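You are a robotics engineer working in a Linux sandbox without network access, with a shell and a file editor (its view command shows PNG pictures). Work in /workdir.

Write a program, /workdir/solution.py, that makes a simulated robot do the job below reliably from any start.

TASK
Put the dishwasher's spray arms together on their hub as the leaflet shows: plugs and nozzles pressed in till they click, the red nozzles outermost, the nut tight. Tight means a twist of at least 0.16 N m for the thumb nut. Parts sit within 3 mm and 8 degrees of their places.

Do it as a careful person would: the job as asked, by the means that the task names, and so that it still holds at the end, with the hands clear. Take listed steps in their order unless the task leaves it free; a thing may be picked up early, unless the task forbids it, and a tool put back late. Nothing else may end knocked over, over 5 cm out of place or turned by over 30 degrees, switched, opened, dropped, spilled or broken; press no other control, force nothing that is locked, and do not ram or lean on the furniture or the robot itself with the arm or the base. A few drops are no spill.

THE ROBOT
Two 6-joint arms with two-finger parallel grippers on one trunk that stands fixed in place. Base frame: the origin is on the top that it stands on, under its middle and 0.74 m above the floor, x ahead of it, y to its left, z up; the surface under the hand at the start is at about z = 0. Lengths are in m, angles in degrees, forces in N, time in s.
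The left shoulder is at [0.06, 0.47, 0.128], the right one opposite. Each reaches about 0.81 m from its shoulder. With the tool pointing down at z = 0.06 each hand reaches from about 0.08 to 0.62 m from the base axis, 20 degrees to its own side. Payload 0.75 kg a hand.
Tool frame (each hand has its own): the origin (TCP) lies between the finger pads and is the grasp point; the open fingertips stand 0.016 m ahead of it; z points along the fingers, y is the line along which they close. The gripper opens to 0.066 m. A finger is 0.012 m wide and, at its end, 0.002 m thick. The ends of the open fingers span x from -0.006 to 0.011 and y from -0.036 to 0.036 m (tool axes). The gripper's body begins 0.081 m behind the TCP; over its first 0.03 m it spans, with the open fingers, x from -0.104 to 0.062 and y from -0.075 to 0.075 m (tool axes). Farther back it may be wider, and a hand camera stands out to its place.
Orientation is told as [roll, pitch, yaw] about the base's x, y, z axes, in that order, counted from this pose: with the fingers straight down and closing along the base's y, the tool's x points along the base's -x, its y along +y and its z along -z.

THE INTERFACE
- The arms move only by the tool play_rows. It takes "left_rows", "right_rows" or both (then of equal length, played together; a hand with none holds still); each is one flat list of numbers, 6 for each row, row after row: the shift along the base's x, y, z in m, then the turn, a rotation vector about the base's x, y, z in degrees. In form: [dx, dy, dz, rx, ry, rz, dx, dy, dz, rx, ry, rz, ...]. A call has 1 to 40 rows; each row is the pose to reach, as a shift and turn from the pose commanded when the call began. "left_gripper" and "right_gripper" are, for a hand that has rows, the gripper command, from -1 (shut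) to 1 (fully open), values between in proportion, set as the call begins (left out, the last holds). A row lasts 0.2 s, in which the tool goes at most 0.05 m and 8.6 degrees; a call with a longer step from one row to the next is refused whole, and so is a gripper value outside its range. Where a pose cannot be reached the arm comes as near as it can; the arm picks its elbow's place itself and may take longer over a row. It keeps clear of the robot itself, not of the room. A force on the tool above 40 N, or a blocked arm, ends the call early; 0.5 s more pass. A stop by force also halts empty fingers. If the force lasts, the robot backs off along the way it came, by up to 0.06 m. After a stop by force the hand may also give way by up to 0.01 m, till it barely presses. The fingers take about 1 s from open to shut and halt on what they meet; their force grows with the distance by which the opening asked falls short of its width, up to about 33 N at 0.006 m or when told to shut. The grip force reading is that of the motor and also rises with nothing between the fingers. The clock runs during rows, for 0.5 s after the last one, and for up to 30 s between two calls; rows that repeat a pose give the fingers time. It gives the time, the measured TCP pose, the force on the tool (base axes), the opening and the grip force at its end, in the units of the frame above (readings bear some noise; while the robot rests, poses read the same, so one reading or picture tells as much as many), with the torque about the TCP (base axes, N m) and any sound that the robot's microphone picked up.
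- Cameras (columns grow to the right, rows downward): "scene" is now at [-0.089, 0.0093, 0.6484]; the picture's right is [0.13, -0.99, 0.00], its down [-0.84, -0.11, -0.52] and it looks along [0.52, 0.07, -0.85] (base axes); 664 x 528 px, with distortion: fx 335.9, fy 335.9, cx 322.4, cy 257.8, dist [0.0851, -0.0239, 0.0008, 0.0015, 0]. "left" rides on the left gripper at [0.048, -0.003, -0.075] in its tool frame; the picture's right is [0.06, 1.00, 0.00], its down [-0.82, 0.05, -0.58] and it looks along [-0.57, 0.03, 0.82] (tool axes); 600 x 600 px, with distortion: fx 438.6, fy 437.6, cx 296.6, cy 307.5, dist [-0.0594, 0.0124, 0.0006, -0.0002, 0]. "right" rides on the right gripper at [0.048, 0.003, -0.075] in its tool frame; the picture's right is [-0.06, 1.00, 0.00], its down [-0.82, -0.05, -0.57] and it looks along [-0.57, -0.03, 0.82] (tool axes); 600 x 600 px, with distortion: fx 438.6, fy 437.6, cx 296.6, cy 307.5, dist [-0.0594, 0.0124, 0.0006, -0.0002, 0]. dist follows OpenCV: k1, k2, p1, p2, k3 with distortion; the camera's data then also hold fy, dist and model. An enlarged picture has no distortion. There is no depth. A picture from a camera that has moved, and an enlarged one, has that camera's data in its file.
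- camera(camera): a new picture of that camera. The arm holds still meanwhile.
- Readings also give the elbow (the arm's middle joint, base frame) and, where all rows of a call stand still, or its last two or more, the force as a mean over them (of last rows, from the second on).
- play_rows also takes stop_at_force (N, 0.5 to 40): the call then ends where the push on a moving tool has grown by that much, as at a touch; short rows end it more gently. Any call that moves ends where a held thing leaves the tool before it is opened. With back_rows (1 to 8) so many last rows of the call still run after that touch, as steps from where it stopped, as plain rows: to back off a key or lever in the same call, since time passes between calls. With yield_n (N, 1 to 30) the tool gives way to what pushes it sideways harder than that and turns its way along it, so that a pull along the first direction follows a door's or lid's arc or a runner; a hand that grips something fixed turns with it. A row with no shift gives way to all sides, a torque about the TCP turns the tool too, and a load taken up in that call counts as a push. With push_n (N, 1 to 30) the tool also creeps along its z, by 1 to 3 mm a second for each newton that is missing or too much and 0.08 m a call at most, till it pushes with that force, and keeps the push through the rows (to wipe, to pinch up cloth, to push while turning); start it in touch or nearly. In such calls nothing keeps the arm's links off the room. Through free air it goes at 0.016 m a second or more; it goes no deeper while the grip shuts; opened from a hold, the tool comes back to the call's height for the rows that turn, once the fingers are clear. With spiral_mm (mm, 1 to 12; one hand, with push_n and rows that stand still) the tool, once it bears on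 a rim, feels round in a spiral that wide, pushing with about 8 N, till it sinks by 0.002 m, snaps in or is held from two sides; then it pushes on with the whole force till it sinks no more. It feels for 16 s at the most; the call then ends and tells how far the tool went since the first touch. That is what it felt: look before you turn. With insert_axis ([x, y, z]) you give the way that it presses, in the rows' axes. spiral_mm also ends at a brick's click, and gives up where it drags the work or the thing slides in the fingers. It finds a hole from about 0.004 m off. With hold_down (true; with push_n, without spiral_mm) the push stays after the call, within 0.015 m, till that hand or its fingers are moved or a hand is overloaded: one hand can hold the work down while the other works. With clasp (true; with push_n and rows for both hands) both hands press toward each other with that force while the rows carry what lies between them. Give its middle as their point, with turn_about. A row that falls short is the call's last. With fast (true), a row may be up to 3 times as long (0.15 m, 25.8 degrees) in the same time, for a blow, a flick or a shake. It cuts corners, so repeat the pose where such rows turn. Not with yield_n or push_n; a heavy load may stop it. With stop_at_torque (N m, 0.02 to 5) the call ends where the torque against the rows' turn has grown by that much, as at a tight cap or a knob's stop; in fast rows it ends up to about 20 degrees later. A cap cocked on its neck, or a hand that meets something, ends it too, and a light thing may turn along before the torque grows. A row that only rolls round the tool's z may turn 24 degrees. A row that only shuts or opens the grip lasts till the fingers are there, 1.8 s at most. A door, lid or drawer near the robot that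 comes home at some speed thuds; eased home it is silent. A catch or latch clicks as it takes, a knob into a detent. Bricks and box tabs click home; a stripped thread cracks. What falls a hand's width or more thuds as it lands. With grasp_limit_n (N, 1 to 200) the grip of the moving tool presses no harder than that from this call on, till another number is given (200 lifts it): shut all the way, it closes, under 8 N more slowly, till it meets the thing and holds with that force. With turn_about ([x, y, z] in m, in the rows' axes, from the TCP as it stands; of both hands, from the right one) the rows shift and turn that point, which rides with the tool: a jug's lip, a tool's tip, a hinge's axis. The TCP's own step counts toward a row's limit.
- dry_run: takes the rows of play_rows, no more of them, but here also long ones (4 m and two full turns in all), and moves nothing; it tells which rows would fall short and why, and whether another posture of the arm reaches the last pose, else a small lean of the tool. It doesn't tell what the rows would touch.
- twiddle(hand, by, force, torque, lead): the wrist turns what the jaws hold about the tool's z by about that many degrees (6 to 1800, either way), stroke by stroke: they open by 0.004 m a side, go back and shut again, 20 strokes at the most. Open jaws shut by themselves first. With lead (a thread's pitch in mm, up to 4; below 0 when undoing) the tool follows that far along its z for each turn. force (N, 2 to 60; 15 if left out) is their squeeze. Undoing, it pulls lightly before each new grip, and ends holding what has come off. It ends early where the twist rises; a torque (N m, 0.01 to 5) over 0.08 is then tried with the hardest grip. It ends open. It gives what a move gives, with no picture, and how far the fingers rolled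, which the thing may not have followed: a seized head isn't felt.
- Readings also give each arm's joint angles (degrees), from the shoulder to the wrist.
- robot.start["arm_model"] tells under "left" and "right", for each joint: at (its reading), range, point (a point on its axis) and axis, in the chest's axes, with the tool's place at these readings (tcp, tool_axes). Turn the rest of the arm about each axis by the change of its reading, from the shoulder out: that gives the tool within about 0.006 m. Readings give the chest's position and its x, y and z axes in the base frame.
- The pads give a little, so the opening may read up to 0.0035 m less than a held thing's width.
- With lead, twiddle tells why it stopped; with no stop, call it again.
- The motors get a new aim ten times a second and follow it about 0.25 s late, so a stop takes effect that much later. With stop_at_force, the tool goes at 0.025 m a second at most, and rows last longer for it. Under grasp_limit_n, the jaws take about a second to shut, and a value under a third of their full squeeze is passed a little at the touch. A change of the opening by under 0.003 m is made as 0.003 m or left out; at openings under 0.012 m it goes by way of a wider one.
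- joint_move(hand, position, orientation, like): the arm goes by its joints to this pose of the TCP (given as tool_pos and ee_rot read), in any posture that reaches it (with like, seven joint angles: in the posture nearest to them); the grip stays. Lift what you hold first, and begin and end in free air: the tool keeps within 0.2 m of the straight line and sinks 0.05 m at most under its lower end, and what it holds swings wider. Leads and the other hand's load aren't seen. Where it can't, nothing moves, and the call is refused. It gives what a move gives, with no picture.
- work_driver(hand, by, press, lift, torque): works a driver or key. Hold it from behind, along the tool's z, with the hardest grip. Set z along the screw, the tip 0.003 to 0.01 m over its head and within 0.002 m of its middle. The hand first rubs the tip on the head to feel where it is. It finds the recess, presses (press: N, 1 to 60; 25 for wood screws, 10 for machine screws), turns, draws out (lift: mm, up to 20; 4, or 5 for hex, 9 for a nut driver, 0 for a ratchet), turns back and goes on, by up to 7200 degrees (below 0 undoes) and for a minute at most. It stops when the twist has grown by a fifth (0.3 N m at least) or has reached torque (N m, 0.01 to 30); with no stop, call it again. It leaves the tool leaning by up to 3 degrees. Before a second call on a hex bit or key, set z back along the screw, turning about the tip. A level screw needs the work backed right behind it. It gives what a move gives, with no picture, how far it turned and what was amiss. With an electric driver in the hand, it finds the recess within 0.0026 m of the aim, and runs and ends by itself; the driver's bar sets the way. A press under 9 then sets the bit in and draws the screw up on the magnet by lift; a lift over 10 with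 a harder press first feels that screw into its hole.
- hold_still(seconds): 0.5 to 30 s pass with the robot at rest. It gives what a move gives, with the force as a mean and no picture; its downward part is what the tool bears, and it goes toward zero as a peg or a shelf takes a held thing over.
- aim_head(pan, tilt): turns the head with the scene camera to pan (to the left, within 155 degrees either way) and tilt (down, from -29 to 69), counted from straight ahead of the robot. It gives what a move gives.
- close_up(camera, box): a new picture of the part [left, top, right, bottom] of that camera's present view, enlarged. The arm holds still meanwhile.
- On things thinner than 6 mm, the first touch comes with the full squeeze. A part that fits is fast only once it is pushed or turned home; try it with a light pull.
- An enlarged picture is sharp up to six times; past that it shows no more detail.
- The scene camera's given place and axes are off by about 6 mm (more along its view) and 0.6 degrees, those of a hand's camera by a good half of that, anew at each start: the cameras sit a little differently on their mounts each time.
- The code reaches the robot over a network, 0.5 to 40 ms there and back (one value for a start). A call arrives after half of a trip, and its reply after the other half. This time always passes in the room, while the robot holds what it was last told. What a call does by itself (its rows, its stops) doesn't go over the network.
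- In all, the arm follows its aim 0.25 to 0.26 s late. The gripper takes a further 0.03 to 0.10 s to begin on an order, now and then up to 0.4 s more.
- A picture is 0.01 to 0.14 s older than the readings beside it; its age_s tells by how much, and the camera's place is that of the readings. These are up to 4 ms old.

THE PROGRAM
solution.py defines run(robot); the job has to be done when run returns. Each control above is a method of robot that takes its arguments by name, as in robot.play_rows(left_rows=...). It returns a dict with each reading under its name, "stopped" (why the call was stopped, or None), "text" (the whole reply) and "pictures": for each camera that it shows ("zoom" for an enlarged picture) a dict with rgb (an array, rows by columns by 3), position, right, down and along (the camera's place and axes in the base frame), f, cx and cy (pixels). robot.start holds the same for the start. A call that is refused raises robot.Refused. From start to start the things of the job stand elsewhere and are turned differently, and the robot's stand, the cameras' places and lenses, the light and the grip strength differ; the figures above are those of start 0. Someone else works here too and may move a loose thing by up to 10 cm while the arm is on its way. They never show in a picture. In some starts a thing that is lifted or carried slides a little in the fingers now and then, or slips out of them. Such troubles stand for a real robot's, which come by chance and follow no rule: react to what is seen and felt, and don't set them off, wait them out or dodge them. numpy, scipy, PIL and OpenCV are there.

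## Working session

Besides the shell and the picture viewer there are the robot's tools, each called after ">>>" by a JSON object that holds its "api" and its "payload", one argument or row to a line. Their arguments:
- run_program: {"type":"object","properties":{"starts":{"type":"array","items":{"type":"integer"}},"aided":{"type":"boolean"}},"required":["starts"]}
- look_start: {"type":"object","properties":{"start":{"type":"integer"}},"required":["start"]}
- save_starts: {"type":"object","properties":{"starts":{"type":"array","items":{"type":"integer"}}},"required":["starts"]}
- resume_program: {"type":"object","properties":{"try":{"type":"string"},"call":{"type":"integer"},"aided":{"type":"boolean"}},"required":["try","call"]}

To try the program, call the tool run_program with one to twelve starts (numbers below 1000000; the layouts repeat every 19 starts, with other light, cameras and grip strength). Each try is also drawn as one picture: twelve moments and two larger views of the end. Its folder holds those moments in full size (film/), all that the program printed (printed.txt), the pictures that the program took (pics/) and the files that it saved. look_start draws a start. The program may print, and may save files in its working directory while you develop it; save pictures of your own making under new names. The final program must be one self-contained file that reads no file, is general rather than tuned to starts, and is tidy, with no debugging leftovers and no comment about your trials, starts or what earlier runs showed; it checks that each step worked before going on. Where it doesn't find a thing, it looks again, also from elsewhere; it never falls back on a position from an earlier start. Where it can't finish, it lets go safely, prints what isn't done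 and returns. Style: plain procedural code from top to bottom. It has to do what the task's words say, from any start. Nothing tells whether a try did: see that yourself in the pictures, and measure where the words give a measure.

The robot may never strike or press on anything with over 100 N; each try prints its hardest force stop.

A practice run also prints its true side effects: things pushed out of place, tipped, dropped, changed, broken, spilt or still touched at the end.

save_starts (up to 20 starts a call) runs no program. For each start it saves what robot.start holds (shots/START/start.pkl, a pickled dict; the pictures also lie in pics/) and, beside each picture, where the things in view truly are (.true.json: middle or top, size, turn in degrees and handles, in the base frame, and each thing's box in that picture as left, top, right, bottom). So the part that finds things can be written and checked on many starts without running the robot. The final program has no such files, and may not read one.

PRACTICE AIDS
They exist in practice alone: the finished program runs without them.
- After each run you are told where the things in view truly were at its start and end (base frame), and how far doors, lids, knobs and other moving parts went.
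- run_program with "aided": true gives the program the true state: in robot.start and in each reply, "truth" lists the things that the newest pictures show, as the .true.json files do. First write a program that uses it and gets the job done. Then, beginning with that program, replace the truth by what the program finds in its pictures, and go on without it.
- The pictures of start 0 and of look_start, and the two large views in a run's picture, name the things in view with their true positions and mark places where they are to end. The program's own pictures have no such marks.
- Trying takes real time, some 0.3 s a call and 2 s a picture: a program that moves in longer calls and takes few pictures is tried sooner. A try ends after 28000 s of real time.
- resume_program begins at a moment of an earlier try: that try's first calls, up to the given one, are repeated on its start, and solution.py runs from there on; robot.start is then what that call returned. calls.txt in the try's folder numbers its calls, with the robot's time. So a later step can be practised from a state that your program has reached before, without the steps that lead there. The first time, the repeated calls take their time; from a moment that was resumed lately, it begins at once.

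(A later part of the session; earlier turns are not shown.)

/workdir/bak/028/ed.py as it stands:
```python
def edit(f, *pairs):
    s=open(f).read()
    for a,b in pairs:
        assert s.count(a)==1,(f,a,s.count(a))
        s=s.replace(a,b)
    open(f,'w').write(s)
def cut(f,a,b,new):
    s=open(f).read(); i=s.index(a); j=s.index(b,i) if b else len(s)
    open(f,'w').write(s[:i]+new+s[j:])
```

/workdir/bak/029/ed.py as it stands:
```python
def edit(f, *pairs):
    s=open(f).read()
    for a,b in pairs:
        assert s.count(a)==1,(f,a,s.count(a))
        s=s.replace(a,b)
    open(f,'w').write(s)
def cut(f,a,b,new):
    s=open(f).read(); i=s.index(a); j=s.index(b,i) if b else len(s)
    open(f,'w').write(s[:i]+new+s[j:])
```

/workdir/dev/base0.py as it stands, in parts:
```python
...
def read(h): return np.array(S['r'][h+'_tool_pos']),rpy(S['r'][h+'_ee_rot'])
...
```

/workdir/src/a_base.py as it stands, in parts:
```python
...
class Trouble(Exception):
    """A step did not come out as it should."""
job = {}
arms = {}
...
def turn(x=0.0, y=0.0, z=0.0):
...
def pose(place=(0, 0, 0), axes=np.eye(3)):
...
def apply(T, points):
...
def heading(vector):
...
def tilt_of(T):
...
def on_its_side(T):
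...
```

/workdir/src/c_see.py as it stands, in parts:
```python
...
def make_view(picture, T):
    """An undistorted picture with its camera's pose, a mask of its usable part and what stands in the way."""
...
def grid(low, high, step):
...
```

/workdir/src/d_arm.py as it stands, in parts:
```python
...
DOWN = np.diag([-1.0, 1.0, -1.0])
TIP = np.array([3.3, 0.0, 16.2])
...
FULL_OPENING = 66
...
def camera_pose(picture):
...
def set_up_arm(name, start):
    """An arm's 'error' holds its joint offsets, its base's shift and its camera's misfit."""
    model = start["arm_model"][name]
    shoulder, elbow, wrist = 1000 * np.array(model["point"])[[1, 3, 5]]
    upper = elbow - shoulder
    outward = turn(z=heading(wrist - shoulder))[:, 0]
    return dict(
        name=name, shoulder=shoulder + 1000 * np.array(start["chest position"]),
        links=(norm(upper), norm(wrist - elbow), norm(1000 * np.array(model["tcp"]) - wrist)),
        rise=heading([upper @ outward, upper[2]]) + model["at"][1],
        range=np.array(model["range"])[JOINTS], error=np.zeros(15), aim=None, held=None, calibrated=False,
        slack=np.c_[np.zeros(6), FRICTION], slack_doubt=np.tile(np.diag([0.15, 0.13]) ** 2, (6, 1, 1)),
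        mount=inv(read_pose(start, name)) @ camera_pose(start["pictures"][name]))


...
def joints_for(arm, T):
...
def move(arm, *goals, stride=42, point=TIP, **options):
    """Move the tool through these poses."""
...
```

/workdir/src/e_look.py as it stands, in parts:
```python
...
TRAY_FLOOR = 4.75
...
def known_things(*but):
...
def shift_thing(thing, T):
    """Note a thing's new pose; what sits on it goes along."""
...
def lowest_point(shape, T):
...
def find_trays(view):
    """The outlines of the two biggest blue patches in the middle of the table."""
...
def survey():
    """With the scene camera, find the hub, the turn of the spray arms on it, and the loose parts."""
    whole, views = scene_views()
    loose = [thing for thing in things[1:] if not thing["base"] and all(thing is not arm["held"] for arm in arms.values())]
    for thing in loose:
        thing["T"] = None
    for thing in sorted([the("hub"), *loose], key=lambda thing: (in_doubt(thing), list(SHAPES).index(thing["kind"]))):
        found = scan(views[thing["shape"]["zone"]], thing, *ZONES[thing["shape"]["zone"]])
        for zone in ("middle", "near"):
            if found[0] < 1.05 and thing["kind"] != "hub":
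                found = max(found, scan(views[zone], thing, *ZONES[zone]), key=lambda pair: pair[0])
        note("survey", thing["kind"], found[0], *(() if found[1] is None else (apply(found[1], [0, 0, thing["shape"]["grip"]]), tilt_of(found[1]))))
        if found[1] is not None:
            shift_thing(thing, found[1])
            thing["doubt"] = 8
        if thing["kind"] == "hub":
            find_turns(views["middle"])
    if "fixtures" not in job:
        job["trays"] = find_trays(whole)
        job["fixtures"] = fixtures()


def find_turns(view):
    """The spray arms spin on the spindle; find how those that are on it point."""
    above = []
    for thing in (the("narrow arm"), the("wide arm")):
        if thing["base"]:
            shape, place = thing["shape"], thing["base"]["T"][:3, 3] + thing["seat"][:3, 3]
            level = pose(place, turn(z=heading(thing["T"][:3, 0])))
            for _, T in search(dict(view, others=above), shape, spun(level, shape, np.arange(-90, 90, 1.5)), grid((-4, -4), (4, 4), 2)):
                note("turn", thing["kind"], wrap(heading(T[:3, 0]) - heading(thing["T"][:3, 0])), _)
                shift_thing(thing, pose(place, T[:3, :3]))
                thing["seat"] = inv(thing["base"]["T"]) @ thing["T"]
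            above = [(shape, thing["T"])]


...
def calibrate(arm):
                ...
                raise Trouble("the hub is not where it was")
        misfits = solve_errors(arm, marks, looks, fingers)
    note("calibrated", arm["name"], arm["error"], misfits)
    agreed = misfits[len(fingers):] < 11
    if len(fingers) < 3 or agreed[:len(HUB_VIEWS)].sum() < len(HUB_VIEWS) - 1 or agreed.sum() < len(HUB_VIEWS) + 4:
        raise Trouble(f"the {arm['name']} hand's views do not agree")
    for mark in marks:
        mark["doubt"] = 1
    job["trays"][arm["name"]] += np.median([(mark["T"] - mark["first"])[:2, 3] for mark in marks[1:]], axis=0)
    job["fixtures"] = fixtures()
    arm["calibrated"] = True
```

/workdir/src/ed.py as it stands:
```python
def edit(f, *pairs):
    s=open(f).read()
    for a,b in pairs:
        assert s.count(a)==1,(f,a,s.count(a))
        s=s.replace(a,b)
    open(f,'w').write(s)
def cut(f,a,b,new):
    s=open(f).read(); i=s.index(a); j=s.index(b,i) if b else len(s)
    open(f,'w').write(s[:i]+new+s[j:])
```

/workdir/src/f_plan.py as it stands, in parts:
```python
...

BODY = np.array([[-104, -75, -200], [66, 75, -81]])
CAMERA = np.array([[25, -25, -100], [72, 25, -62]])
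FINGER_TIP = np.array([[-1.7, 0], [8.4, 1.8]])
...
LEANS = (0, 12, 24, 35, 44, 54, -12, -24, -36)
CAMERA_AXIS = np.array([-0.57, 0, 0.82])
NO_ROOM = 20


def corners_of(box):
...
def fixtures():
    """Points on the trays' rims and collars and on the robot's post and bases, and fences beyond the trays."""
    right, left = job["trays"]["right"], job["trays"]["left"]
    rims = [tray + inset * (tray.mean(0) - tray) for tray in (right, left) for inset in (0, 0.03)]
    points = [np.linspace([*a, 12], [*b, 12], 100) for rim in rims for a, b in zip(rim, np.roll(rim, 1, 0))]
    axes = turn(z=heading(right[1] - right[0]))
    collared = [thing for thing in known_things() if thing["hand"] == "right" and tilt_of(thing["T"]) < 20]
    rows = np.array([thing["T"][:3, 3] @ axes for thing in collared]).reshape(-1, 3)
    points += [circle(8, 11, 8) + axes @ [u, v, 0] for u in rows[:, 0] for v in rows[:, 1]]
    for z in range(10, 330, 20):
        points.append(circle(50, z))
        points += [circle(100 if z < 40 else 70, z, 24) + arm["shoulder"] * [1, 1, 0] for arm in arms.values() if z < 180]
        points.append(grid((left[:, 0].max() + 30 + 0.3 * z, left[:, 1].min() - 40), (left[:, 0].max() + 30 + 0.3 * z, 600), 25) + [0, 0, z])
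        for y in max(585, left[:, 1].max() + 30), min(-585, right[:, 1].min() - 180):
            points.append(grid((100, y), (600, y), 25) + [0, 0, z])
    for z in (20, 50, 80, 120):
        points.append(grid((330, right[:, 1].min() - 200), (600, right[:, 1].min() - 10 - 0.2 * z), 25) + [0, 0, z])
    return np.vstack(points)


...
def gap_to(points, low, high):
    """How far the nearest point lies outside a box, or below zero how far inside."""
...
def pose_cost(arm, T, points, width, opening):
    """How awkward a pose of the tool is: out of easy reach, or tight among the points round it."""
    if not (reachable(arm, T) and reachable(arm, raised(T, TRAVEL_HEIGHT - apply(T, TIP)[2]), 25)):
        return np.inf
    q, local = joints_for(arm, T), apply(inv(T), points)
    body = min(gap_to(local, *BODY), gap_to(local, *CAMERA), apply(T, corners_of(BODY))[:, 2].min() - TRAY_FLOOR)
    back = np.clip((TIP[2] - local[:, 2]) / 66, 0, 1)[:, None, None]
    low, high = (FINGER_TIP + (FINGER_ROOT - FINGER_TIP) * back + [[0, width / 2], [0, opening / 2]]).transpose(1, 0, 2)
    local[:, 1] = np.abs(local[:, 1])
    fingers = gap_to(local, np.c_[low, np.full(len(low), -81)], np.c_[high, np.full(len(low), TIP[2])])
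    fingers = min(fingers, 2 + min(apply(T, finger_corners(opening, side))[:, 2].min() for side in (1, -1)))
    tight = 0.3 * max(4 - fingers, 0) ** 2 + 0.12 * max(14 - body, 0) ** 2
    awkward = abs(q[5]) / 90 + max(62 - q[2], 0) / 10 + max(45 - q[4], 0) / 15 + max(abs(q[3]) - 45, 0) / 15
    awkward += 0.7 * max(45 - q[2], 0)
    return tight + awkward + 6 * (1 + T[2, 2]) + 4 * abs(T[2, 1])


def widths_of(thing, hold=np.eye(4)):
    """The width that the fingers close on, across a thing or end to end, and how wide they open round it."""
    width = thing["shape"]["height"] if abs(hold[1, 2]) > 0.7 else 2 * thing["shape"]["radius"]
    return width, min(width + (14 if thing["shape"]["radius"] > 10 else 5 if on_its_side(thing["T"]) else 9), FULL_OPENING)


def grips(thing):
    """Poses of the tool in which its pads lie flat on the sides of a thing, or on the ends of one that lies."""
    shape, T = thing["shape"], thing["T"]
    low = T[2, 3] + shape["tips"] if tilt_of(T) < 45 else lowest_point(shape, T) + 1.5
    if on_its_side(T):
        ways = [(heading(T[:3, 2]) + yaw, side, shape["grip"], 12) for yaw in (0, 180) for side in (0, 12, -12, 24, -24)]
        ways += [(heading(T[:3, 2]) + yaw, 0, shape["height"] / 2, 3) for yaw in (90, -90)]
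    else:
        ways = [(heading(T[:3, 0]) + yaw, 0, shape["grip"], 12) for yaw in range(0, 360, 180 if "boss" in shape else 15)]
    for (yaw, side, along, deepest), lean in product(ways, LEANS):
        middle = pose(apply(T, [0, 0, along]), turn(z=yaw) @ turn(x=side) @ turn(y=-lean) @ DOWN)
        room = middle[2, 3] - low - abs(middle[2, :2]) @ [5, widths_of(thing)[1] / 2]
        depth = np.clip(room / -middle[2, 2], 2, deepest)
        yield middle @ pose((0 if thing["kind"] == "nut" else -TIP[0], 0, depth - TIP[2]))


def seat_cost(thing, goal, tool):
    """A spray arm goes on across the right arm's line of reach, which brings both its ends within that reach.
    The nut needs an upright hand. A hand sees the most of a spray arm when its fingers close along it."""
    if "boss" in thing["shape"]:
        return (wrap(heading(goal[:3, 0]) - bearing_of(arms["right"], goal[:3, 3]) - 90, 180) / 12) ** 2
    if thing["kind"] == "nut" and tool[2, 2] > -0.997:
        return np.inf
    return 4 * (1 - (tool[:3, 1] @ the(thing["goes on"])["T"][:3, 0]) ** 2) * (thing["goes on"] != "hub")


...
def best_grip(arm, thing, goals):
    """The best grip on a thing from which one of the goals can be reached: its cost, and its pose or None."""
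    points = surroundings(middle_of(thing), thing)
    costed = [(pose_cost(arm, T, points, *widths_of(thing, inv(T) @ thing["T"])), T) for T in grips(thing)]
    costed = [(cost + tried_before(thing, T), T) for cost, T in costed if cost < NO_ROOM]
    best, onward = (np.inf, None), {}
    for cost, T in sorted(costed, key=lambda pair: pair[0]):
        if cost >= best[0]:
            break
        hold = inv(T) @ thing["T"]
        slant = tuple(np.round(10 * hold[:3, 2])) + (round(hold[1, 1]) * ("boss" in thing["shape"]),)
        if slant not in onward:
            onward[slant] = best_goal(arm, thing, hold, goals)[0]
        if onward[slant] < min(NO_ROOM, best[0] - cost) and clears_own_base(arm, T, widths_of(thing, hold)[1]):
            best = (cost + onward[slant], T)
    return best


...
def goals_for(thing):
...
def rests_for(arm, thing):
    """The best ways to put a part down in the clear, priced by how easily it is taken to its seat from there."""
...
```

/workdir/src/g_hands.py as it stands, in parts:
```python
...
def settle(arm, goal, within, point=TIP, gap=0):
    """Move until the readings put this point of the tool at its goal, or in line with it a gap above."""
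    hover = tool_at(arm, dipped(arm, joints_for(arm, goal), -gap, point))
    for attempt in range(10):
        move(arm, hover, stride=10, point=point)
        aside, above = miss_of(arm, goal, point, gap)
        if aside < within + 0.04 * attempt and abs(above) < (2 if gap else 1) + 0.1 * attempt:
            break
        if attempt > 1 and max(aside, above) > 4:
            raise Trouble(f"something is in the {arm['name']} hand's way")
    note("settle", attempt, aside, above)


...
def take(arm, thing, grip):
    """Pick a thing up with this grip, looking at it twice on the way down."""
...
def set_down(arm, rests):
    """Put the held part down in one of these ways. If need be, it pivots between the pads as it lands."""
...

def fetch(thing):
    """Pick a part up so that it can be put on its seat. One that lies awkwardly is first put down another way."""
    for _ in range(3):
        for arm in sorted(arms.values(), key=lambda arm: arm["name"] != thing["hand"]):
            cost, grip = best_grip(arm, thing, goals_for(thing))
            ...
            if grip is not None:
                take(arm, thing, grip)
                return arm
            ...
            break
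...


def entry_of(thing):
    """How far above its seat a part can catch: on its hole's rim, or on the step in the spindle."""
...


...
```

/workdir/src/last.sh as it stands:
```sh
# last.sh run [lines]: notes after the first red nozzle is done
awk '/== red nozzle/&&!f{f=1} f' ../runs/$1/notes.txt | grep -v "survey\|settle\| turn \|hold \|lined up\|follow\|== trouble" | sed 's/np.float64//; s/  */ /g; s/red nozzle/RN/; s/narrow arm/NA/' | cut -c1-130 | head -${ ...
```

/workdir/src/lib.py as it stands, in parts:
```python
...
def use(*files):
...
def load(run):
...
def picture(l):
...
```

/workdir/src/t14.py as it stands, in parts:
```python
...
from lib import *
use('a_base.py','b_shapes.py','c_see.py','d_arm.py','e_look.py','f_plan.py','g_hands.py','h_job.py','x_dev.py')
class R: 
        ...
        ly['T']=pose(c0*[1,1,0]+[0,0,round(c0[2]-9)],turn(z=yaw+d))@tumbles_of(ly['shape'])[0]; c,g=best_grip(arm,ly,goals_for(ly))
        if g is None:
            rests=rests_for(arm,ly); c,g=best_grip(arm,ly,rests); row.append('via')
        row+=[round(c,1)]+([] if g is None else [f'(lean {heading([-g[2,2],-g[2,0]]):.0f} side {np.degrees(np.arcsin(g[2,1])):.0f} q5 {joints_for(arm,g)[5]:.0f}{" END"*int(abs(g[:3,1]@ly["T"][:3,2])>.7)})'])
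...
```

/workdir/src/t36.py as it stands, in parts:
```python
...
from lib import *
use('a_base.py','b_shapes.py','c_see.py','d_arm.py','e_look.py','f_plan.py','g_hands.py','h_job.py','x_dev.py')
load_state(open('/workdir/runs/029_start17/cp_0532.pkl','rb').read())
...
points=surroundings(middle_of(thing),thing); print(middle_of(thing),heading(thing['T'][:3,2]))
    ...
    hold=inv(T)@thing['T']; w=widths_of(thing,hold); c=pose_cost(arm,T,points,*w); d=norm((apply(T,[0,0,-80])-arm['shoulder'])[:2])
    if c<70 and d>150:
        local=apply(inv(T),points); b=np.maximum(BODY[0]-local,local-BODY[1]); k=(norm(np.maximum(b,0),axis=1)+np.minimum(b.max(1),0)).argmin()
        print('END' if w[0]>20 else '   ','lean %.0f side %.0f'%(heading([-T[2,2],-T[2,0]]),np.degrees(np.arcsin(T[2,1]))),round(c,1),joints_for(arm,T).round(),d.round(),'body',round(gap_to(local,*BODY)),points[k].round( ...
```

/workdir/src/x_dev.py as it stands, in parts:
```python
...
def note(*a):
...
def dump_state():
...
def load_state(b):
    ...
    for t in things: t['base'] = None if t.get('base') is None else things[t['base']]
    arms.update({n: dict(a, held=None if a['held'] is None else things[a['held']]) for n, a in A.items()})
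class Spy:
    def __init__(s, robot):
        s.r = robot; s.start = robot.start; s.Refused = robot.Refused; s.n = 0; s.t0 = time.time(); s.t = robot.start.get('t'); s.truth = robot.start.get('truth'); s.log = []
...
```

View /tmp/a.png

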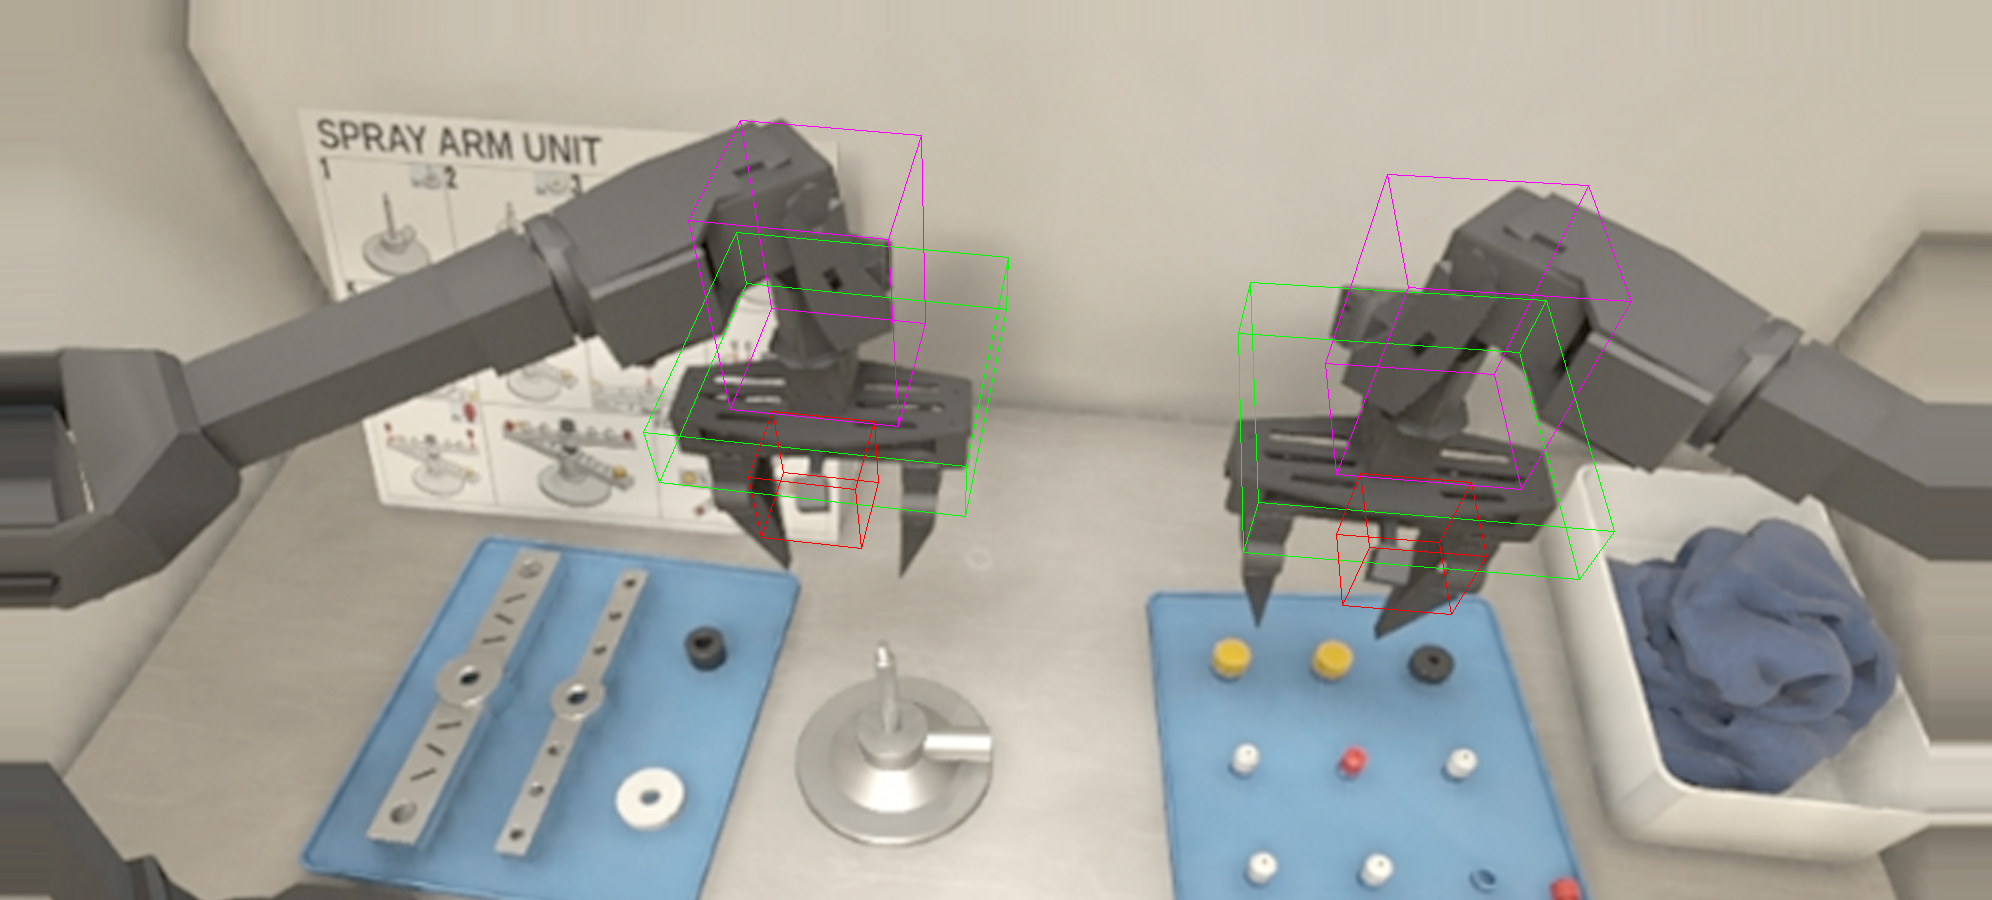

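```bash
cd /workdir/src; python3 - <<'E'
from ed import *
edit('f_plan.py',
('''BODY = np.array([[-104, -75, -200], [66, 75, -81]])
''','''BODY = np.array([[-104, -75, -120], [66, 75, -81]])
WRIST = np.array([[-104, -45, -220], [50, 45, -120]])
'''),
('''    body = min(gap_to(local, *BODY), gap_to(local, *CAMERA), apply(T, corners_of(BODY))[:, 2].min() - TRAY_FLOOR)
''','''    body = min(*[gap_to(local, *box) for box in (BODY, WRIST, CAMERA)], apply(T, corners_of(BODY))[:, 2].min() - TRAY_FLOOR)
'''),
('''    for z in (20, 50, 80, 120):
        points.append(grid((330, right''','''    for z in (20, 50, 80, 110):
        points.append(grid((315, right'''))
E
sed -i 's/^LEANS=.*//' t36.py; python3 t36.py
```

```text
[ 185.25 -418.23    8.47] 74.97673689883582
    lean -0 side 12 60.4 [-12. -18. 154. -10.  56.  61.] 153.0 body -4 [ 127. -452.  130.] [ 51.  71. -98.] cam 31 nofix 39.1
    lean -0 side 24 21.5 [ -7.  -8. 148. -13.  65.  69.] 169.0 body 11 [ 130. -470.  130.] [ 68.  86. -81.] cam 48 nofix 4.1
    lean 12 side 24 35.8 [  5. -10. 150. -22.  64.  83.] 160.0 body 3 [ 127. -488.  110.] [ 68.  76. -79.] cam 40 nofix 17.9
    lean 24 side 24 45.3 [ 18.  -9. 153. -30.  64.  99.] 151.0 body 1 [ 127. -488.  110.] [ 47.  76. -90.] cam 28 nofix 26.0
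    lean -12 side 24 24.0 [-17.  -4. 144.  -6.  68.  56.] 179.0 body 23 [ 127. -452.  130.] [ 69.  92. -66.] cam 56 nofix 3.1
    lean -24 side 24 28.9 [-26.   2. 141.   0.  72.  46.] 189.0 body 39 [ 127. -452.  150.] [ 91. 101. -67.] cam 66 nofix 4.1
    lean 44 side -12 33.1 [ -42.    8.  139.   11.   78. -157.] 190.0 body 24 [ 203. -309.   12.] [ 82. -12. -63.] cam 6 nofix 4.9
    lean -0 side -24 24.1 [  -5.   -8.  148.  -13.   65. -110.] 166.0 body 9 [ 127. -488.  130.] [-79. -84. -82.] cam 67 nofix 6.8
    lean 12 side -24 21.3 [ -15.   -5.  145.   -5.   68. -123.] 176.0 body 17 [ 127. -488.  150.] [-101.  -92.  -80.] cam 58 nofix 4.1
    lean 24 side -24 26.5 [ -24.    1.  141.    1.   73. -133.] 186.0 body 21 [ 315. -511.  110.] [-111.   95. -103.] cam 41 nofix 5.4
    lean 35 side -24 31.0 [ -31.    7.  138.    5.   77. -140.] 194.0 body 34 [ 315. -511.  110.] [-131.   95.  -79.] cam 23 nofix 7.5
    lean 44 side -24 69.8 [ -36.   13.  135.    8.   82. -145.] 199.0 body 26 [ 203. -312.   12.] [ 81. -11. -60.] cam 8 nofix 47.1
    lean -12 side -24 39.9 [  7. -10. 151. -21.  64. -95.] 157.0 body 2 [ 127. -488.  110.] [-61. -76. -79.] cam 68 nofix 19.5
END lean 35 side 0 18.6 [ -2.   0. 143. -14.  72. 164.] 177.0 body 6 [ 127. -488.  150.] [-109.   78.  -81.] cam 21 nofix 10.8
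END lean 44 side 0 22.4 [ -0.   8. 139. -15.  78. 166.] 187.0 body 11 [ 315. -486.   50.] [  77.   28. -116.] cam 9 nofix 8.9
END lean -12 side 0 21.9 [ -9. -18. 154. -10.  57. -26.] 152.0 body 2 [ 130. -470.  130.] [ 68. -60. -97.] cam 10 nofix 18.2
END lean -24 side 0 30.9 [ -4.  -8. 148. -13.  64. -20.] 168.0 body 0 [ 315. -511.   80.] [-104.  -52. -113.] cam 24 nofix 23.7
```

```bash
cd /workdir/src; python3 - <<'E'
from ed import *
edit('f_plan.py',
('''        ways += [(heading(T[:3, 2]) + yaw, 0, shape["height"] / 2, 3) for yaw in (90, -90)]
''','''        ways += [(heading(T[:3, 2]) + yaw + skew, 0, shape["height"] / 2, 2) for yaw in (90, -90) for skew in (0, 13, -13)]
'''))
cut('f_plan.py','def widths_of(','def grips(','''def widths_of(thing, hold=np.eye(4)):
    """The width that the fingers close on, across a thing or end to end, and how wide they open round it."""
    shape = thing["shape"]
    if abs(hold[1, 2]) > 0.7:
        return shape["height"], shape["height"] + 4 + shape["radius"] / 2
    spare = 14 if shape["radius"] > 10 else 5 if on_its_side(thing["T"]) else 9
    return 2 * shape["radius"], min(2 * shape["radius"] + spare, FULL_OPENING)


''')
E
sed -i "s/if c<70 and d>150/if c<30 and d>160/; s/round(c,1),joints/'skew %.0f'%np.degrees(np.arcsin(hold[1,0]**2+hold[1,1]**2)**.5),round(c,1),joints/" t36.py; python3 t36.py | grep END
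```

```text
END lean 35 side 0 skew 0 19.7 [ -2.   0. 143. -14.  72. 163.] 177.0 body 6 [ 127. -488.  150.] [-109.   78.  -80.] cam 22 nofix 10.6
END lean 44 side 0 skew 0 21.6 [ -0.   8. 139. -15.  78. 166.] 188.0 body 11 [ 315. -486.   50.] [  77.   28. -115.] cam 9 nofix 8.9
END lean 35 side 0 skew 13 5.7 [ -8.   1. 142. -10.  73. 168.] 182.0 body 11 [ 315. -511.   80.] [  72.   85. -121.] cam 36 nofix 3.8
END lean -24 side 0 skew 13 15.7 [-10.  -7. 146.  -9.  65. -14.] 172.0 body 3 [ 315. -486.   50.] [-101.  -60.  -78.] cam 25 nofix 14.7/workdir/src/t36.py:13: RuntimeWarning: invalid value encountered in arcsin
  print('END' if w[0]>20 else '   ','lean %.0f side %.0f'%(heading([-T[2,2],-T[2,0]]),np.degrees(np.arcsin(T[2,1]))),'skew %.0f'%np.degrees(np.arcsin(hold[1,0]**2+hold[1,1]**2)**.5),round(c,1),joints_for(arm,T).round(),d.round(),'body',round(gap_to(local,*BODY)),points[k].round(),local[k].round(),'cam',round(gap_to(local,*CAMERA)),'nofix',round(pose_cost(arm,T,points[points[:,2]>14],*w),1))
```

```bash
cd /workdir/src; python3 - <<'E'
from ed import *
cut('f_plan.py','def grips(thing):','def seat_cost','''def grips(thing):
    """Poses of the tool in which its pads lie flat on the sides of a thing, each with a price.
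    One that lies on its side may also be taken end to end, even a little askew."""
    shape, T = thing["shape"], thing["T"]
    low = T[2, 3] + shape["tips"] if tilt_of(T) < 45 else lowest_point(shape, T) + 1.5
    if on_its_side(T):
        ways = [(0, heading(T[:3, 2]) + yaw, side, False) for yaw in (0, 180) for side in (0, 12, -12, 24, -24)]
        ways += [(3 + abs(skew) / 6, heading(T[:3, 2]) + yaw + skew, 0, True) for yaw in (90, -90) for skew in (0, 13, -13)]
    else:
        ways = [(0, heading(T[:3, 0]) + yaw, 0, False) for yaw in range(0, 360, 180 if "boss" in shape else 15)]
    for (price, yaw, side, endwise), lean in product(ways, LEANS):
        middle = apply(T, [0, 0, shape["height"] / 2 if endwise else shape["grip"]])
        axes = turn(z=yaw) @ turn(x=side) @ turn(y=-lean) @ DOWN
        room = middle[2] - low - abs(axes[2, :2]) @ [5, widths_of(thing)[1] / 2]
        depth = np.clip(room / -axes[2, 2], 2, 2.5 if endwise else 12)
        yield price, pose(middle, axes) @ pose((0 if thing["kind"] == "nut" else -TIP[0], 0, depth - TIP[2]))


''')
edit('f_plan.py',
('''    costed = [(pose_cost(arm, T, points, *widths_of(thing, inv(T) @ thing["T"])), T) for T in grips(thing)]
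''','''    costed = [(price + pose_cost(arm, T, points, *widths_of(thing, inv(T) @ thing["T"])), T) for price, T in grips(thing)]
'''),
('''    awkward += 0.7 * max(45 - q[2], 0)
''','''    awkward += 0.7 * max(45 - q[2], 0) + 0.4 * max(132 - tilt_of(T), 0)
'''),
('NO_ROOM = 20\n','EASY, NO_ROOM = 14, 20\n'))
cut('g_hands.py','def fetch(thing):','def entry_of','''def turn_over(arm, thing):
    """If the arm can, put a part down so that it is easier to take to its seat; tells whether it did."""
    rests = rests_for(arm, thing)
    note("rests", np.array([rest[1] for rest in rests[::24]]))
    cost, grip = best_grip(arm, thing, rests) if rests else (np.inf, None)
    if grip is not None:
        note("via", cost, 180 - tilt_of(grip), joints_for(arm, grip))
        take(arm, thing, grip)
        set_down(arm, rests)
    return grip is not None


def fetch(thing):
    """Pick a part up so that it can be put on its seat. One that lies awkwardly is first put down another way."""
    for limit in EASY if on_its_side(thing["T"]) else np.inf, np.inf, np.inf:
        hands = sorted(arms.values(), key=lambda arm: arm["name"] != thing["hand"])
        for arm in hands:
            cost, grip = best_grip(arm, thing, goals_for(thing))
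            note("grip", thing["kind"], arm["name"], cost, None if grip is None else (180 - tilt_of(grip), joints_for(arm, grip)))
            if cost < limit:
                take(arm, thing, grip)
                return arm
        for arm in [] if "boss" in thing["shape"] else hands:
            if turn_over(arm, thing):
                break
    raise Trouble(f"there is no way to take the {thing['kind']} as it lies")


''')
edit('t14.py',("        if g is None:\n","        if c>EASY:\n            row.append(f'{c:.0f}')\n"))
E
(python3 t14.py 0 1 2 3 4 5 6 7 8 > /tmp/o1 2>&1 & python3 t14.py 9 10 11 12 13 14 15 16 17 18 > /tmp/o2 2>&1; wait); cat /tmp/o1 /tmp/o2 | sed 's/lean /L/g; s/side /S/g'
```

```text
0 [ 261. -369.] inf via 6.1 (L-0 S-24 q5 -59) inf via 6.0 (L-0 S-24 q5 -54) inf via 6.1 (L-12 S-24 q5 -41) t 39
1 [ 272. -410.] 9.6 (L44 S0 q5 -163) 8.9 (L44 S0 q5 -160) 8.8 (L44 S0 q5 -158) t 0
2 [ 249. -408.] 8.9 (L44 S0 q5 -163) 8.9 (L44 S0 q5 -160) 8.8 (L44 S0 q5 -158) t 0
3 [ 272. -380.] 12.9 (L44 S-12 q5 -136) 13.9 (L35 S-12 q5 -126) 22 via 4.0 (L-0 S0 q5 103) t 13
4 [ 173. -379.] 14 via 6.0 (L-12 S24 q5 46) 14 via 6.1 (L-12 S24 q5 49) 24 via 6.1 (L-12 S24 q5 52) t 37
5 [ 274. -430.] inf via 4.9 (L12 S0 q5 -69) inf via 5.4 (L12 S0 q5 -59) inf via 6.0 (L-12 S0 q5 41 END) t 36
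6 [ 248. -508.] inf via 4.1 (L-0 S-12 q5 -4) inf via 4.2 (L-12 S-12 q5 0) 17 via 4.3 (L-12 S-12 q5 6) t 36
7 [ 244. -406.] inf via 6.1 (L-24 S0 q5 24 END) inf via 7.9 (L-0 S0 q5 41 END) inf via 8.5 (L-24 S0 q5 25 END) t 32
8 [ 256. -485.] 9.8 (L44 S-12 q5 -151) 9.8 (L44 S-12 q5 -149) 11.0 (L44 S0 q5 -159) t 0
9 [ 214. -349.] 10.7 (L44 S-12 q5 -143) 14 via 5.8 (L-24 S0 q5 -5 END) 21 via 5.8 (L-24 S0 q5 -1 END) t 22
10 [ 239. -503.] 9.7 (L44 S-12 q5 -138) 13.9 (L35 S-12 q5 -127) 21 via 3.8 (L-12 S0 q5 87) t 12
11 [ 265. -498.] 11.0 (L44 S0 q5 146) 10.3 (L44 S-12 q5 163) 9.7 (L44 S-12 q5 165) t 0
12 [ 191. -337.] 13.8 (L44 S-12 q5 -157) 14 via 5.8 (L-12 S24 q5 52) 15 via 5.8 (L-0 S24 q5 66) t 26
13 [ 235. -383.] inf via 6.3 (L-12 S24 q5 58) 25 via 6.4 (L-12 S24 q5 62) inf via 5.7 (L-12 S0 q5 -17 END) t 40
14 [ 229. -577.] inf via 6.2 (L24 S0 q5 122) inf via 6.8 (L12 S-12 q5 113) 22 via 6.7 (L12 S-12 q5 124) t 36
15 [ 224. -303.] 16 via 4.0 (L-24 S0 q5 9) 11.5 (L44 S-12 q5 -158) 10.1 (L44 S0 q5 -166) t 10
16 [ 246. -334.] 9.3 (L44 S-12 q5 -142) 11.5 (L44 S-12 q5 -140) 13.9 (L35 S-12 q5 -131) t 0
17 [ 180. -423.] inf via inf inf via inf inf via 21.4 (L-24 S0 q5 -5 END) t 36
18 [ 167. -400.] 16 via 6.0 (L-12 S24 q5 49) 23 via 6.5 (L-12 S24 q5 52) 24 via 6.8 (L-12 S24 q5 55) t 38
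```

```bash
cd /workdir/src; rm -f ../runs/03[0-2]_*/cp_*; cat > t40.py <<'E'
"""bring the 029 checkpoints up to the new tray outlines"""
import sys,glob; sys.path.insert(0,'/workdir/src')
from lib import *
use('a_base.py','b_shapes.py','c_see.py','d_arm.py','e_look.py','f_plan.py','g_hands.py','h_job.py','x_dev.py')
for d in sorted(glob.glob('/workdir/runs/029*')):
    st,L=load(d.split('/')[-1]); cps=sorted(glob.glob(d+'/cp_*')); new=None
    for c in cps:
        load_state(open(c,'rb').read())
        if not all(a['calibrated'] for a in arms.values()): continue
        if new is None:
            p=picture([l for l in L if l['kw'].get('camera')=='scene'][0]); job['trays']=find_trays(make_view(p,camera_pose(p)))
            for n in arms: job['trays'][n]+=np.median([(x['T']-x['first'])[:2,3] for x in known_things() if x['hand']==n],axis=0)
            new=dict(trays=job['trays'],fixtures=fixtures())
        job.update(new); open(c,'wb').write(dump_state())
E
python3 t40.py; sh dev.sh
```

```text
(no output)
```

>>> {"api": "resume_program", "payload": {
  "try": "029_start17",
  "call": 522,
  "aided": true
}}

```text
start 17: the program ran to its end; ended at 956 s after 60 calls; force stops 0; side effects: none; picture: runs/033_start17/film.png
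truly, at the start (base frame, m): spray arm hub middle [0.348, -0.054, 0.073], turned 124.0 degrees; bearing ring middle [0.263, 0.188, 0.01], turned -85.0 degrees; wide wash arm middle [0.319, 0.356, 0.019], turned 5.0 degrees; spacer bush middle [0.452, 0.205, 0.015], turned 115.0 degrees; narrow rinse arm middle [0.327, 0.271, 0.016], turned 5.0 degrees; flush plug middle [0.443, -0.255, 0.017], turned -90.0 degrees; flush plug middle [0.444, -0.335, 0.017], turned -90.0 degrees; white nozzle middle [0.258, -0.257, 0.018], turned -90.0 degrees; white nozzle middle [0.259, -0.337, 0.018], turned -90.0 degrees; white nozzle middle [0.349, -0.416, 0.018], turned -90.0 degrees; white nozzle middle [0.348, -0.256, 0.018], turned -90.0 degrees; red nozzle middle [0.18, -0.423, 0.009], turned -104.0 degrees; red nozzle middle [0.349, -0.336, 0.018], turned -90.0 degrees; thumb nut middle [0.444, -0.415, 0.015], turned -90.0 degrees; nozzle tray middle [0.359, -0.341, 0.007], turned -90.0 degrees; spray arm leaflet middle [0.634, 0.328, 0.133], turned -87.0 degrees
truly, at the end (base frame, m): spray arm hub middle [0.266, -0.038, 0.073], turned 125.0 degrees; wide wash arm middle [0.266, -0.038, 0.073], turned -30.0 degrees; narrow rinse arm middle [0.267, -0.038, 0.118], turned -24.0 degrees; flush plug middle [0.369, -0.097, 0.082], turned -59.0 degrees; flush plug middle [0.164, 0.021, 0.082], turned -61.0 degrees; white nozzle middle [0.311, -0.057, 0.129], turned -70.0 degrees; white nozzle middle [0.223, -0.019, 0.129], turned -114.0 degrees; white nozzle middle [0.19, -0.004, 0.129], turned -1.0 degrees; white nozzle middle [0.344, -0.071, 0.129], turned -67.0 degrees; red nozzle middle [0.157, 0.01, 0.129], turned -128.0 degrees; red nozzle middle [0.376, -0.086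, 0.129], turned -56.0 degrees; thumb nut middle [0.266, -0.038, 0.141], turned -39.0 degrees; blue t-shirt middle [0.478, -0.607, 0.049], its own corners (two of the hem, then the upper outer ends) [[0.596, -0.61, 0.007], [0.453, -0.621, 0.006], [0.593, -0.542, 0.006], [0.551, -0.671, 0.006]], the middle of its top edge [0.341, -0.584, 0.009], 12% lying open; nozzle tray middle [0.359, -0.341, 0.007], turned -89.0 degrees; laundry basket middle [0.475, -0.604, 0.04], turned -90.0 degrees; spray arm tray middle [0.326, 0.281, 0.006], turned -85.0 degrees
restored /workdir/runs/029_start17/cp_0532.pkl
The spray arms are put together.
calls 60 sim 956.2 real 186
```

```bash
cd /workdir/runs; d=$(ls -d 033*); sed 's/np.float64//; s/  */ /g; s/red nozzle/RN/; s/narrow arm/NA/' $d/notes.txt | cut -c1-140 | grep -v "survey\| turn " | head -70
```

```text
restored /workdir/runs/029_start17/cp_0532.pkl
 [0] grip RN right inf None
 [0] grip RN left inf None
 [0] rests [6.07 6.08 2.18 2.21 2.22 2.23 2.23 2.23 2.24 2.25 2.26 2.29]
 [3] via 16.44 35.0 [ -8.05 1.38 141.68 -10.06 73.1 167.73]
 [5] spot RN [ 1.54 1.16 -0.11] [-1.56 0.42 1.61] 0.8 81
 [7] spot RN [1.83 0.02 0.85] [ 0.05 -0. 0.86] 0.67 65
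 [9] settle 0 0.9 -0.28
 [10] width 24.8 24.9 [ 0.7 -0.54 -0.3 ]
 [13] settle 0 0.93 -1.37
 [17] grip RN right 8.77 ((44.0), array([ -6.01, 27.46, 103.63, -44.99, 76.01, 128.62]))
 [19] spot RN [-1.94 -0.76 -1.29] [0.54 0.31 0.14] 0.94 82
 [21] spot RN [ 0.14 -0.12 0.02] [-0.17 -0.1 -0. ] 0.93 77
 [23] settle 0 0.7 -0.18
 [24] width 15.5 16.94 [-0.49 -1.06 0.32]
 [27] hold [-0.58 0.08 -0.27 0.33 0.48 0.34] 0.98 49 (0, 0, 0)
 [27] spot NA [1.05 2.19 1.12] [0.25 0.68 0.21] 0.88 231
 [35] settle 6 0.22 -0.7
 [36] hold [ 0. 0. -0.01 -0.05 -0.15 -0.06] 1.0 50 (0, 0, 0)
 [36] follow NA [-0.26 -0.43 -0.65] [-0.14 0.22 -0.29] 0.86 93
 [36] lined up 0.13 -0.38
 [39] hold [ 0.11 0.01 -0.19 -0.07 -0.25 -0.07] 1.0 50 (0, 0, 0)
 [39] in hole RN -120 [-0.09 0.01 4.99] [ 1.02 -0.12 0.69 -0.3 -3.22 -0.13] 0.9 92
 [44] spot NA [-0.01 -1.1 -0.04] [0.24 0.92 0.87] 0.85 200
 [44] inspect RN [0.29 0.26 4.33 1.82 2.43 0. ] 0.94 75
 [47] settle 1 0.06 -0.32
 [50] press 8 [ 0. 0.33 -0.39] [0.2, 3.5, 8.8] 15.8
 [51] press 12 [-0.79 -0.46 -2.19] [2.1, 8.6, 15.0] 15.7
 [52] press 16 [-0.59 0.03 -3.89] [-0.3, 2.2, 19.0] 15.5
 [53] ['heard: snap']
 [53] press 20 [-0.64 0.02 -7.73] [-1.7, -6.3, 15.6] 15.5
 [58] spot NA [-0.11 -0.32 0.12] [0.13 0.81 0.04] 0.88 210
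 [58] inspect RN [ 0.11 0.29 -0.69 1.49 1.43 0. ] 0.94 74
 [58] == RN: call 590 t 949.3
The spray arms are put together.
calls 60 sim 956.2 real 186
```

```bash
cd /workdir/src; python3 - <<'E'
from ed import *
edit('e_look.py',
('''    job["trays"][arm["name"]] += np.median([(mark["T"] - mark["first"])[:2, 3] for mark in marks[1:]], axis=0)
''','''    arm["scene shift"][:2] = np.median([(mark["T"] - mark["first"])[:2, 3] for mark in marks[1:]], axis=0)
    job["trays"][arm["name"]] += arm["scene shift"][:2]
'''),
('''            shift_thing(thing, found[1])
''','''            shift_thing(thing, pose(arms["left" if found[1][1, 3] > 0 else "right"]["scene shift"]) @ found[1])
'''))
edit('d_arm.py',
('''"""An arm's 'error' holds its joint offsets, its base's shift and its camera's misfit."""''','''"""An arm's 'error' holds its joint offsets, its base's shift and its camera's misfit;
    'scene shift' leads from where the scene camera sees things on its side to where the arm finds them."""'''),
('''@ camera_pose(start["pictures"][name]))
''','''@ camera_pose(start["pictures"][name]), scene_shift=np.zeros(3))
'''))
edit('g_hands.py',('move(arm, hover, stride=10, point=point)','move(arm, hover, stride=7, point=point)'))
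edit('f_plan.py',('tight = 0.3 * max(4 - fingers','tight = 0.25 * max(4 - fingers'))
edit('x_dev.py',("for n, a in A.items()})\n","for n, a in A.items()})\n    for a in arms.values(): a.setdefault('scene_shift', np.zeros(3))\n"))
E
sed -i 's/scene shift/scene_shift/g' d_arm.py e_look.py; grep -n scene_shift *.py | cut -c1-170; sh dev.sh
```

```text
d_arm.py:27:    'scene_shift' leads from where the scene camera sees things on its side to where the arm finds them."""
d_arm.py:38:        mount=inv(read_pose(start, name)) @ camera_pose(start["pictures"][name]), scene_shift=np.zeros(3))
e_look.py:170:            shift_thing(thing, pose(arms["left" if found[1][1, 3] > 0 else "right"]["scene_shift"]) @ found[1])
e_look.py:301:    arm["scene_shift"][:2] = np.median([(mark["T"] - mark["first"])[:2, 3] for mark in marks[1:]], axis=0)
e_look.py:302:    job["trays"][arm["name"]] += arm["scene_shift"][:2]
x_dev.py:18:    for a in arms.values(): a.setdefault('scene_shift', np.zeros(3))
```

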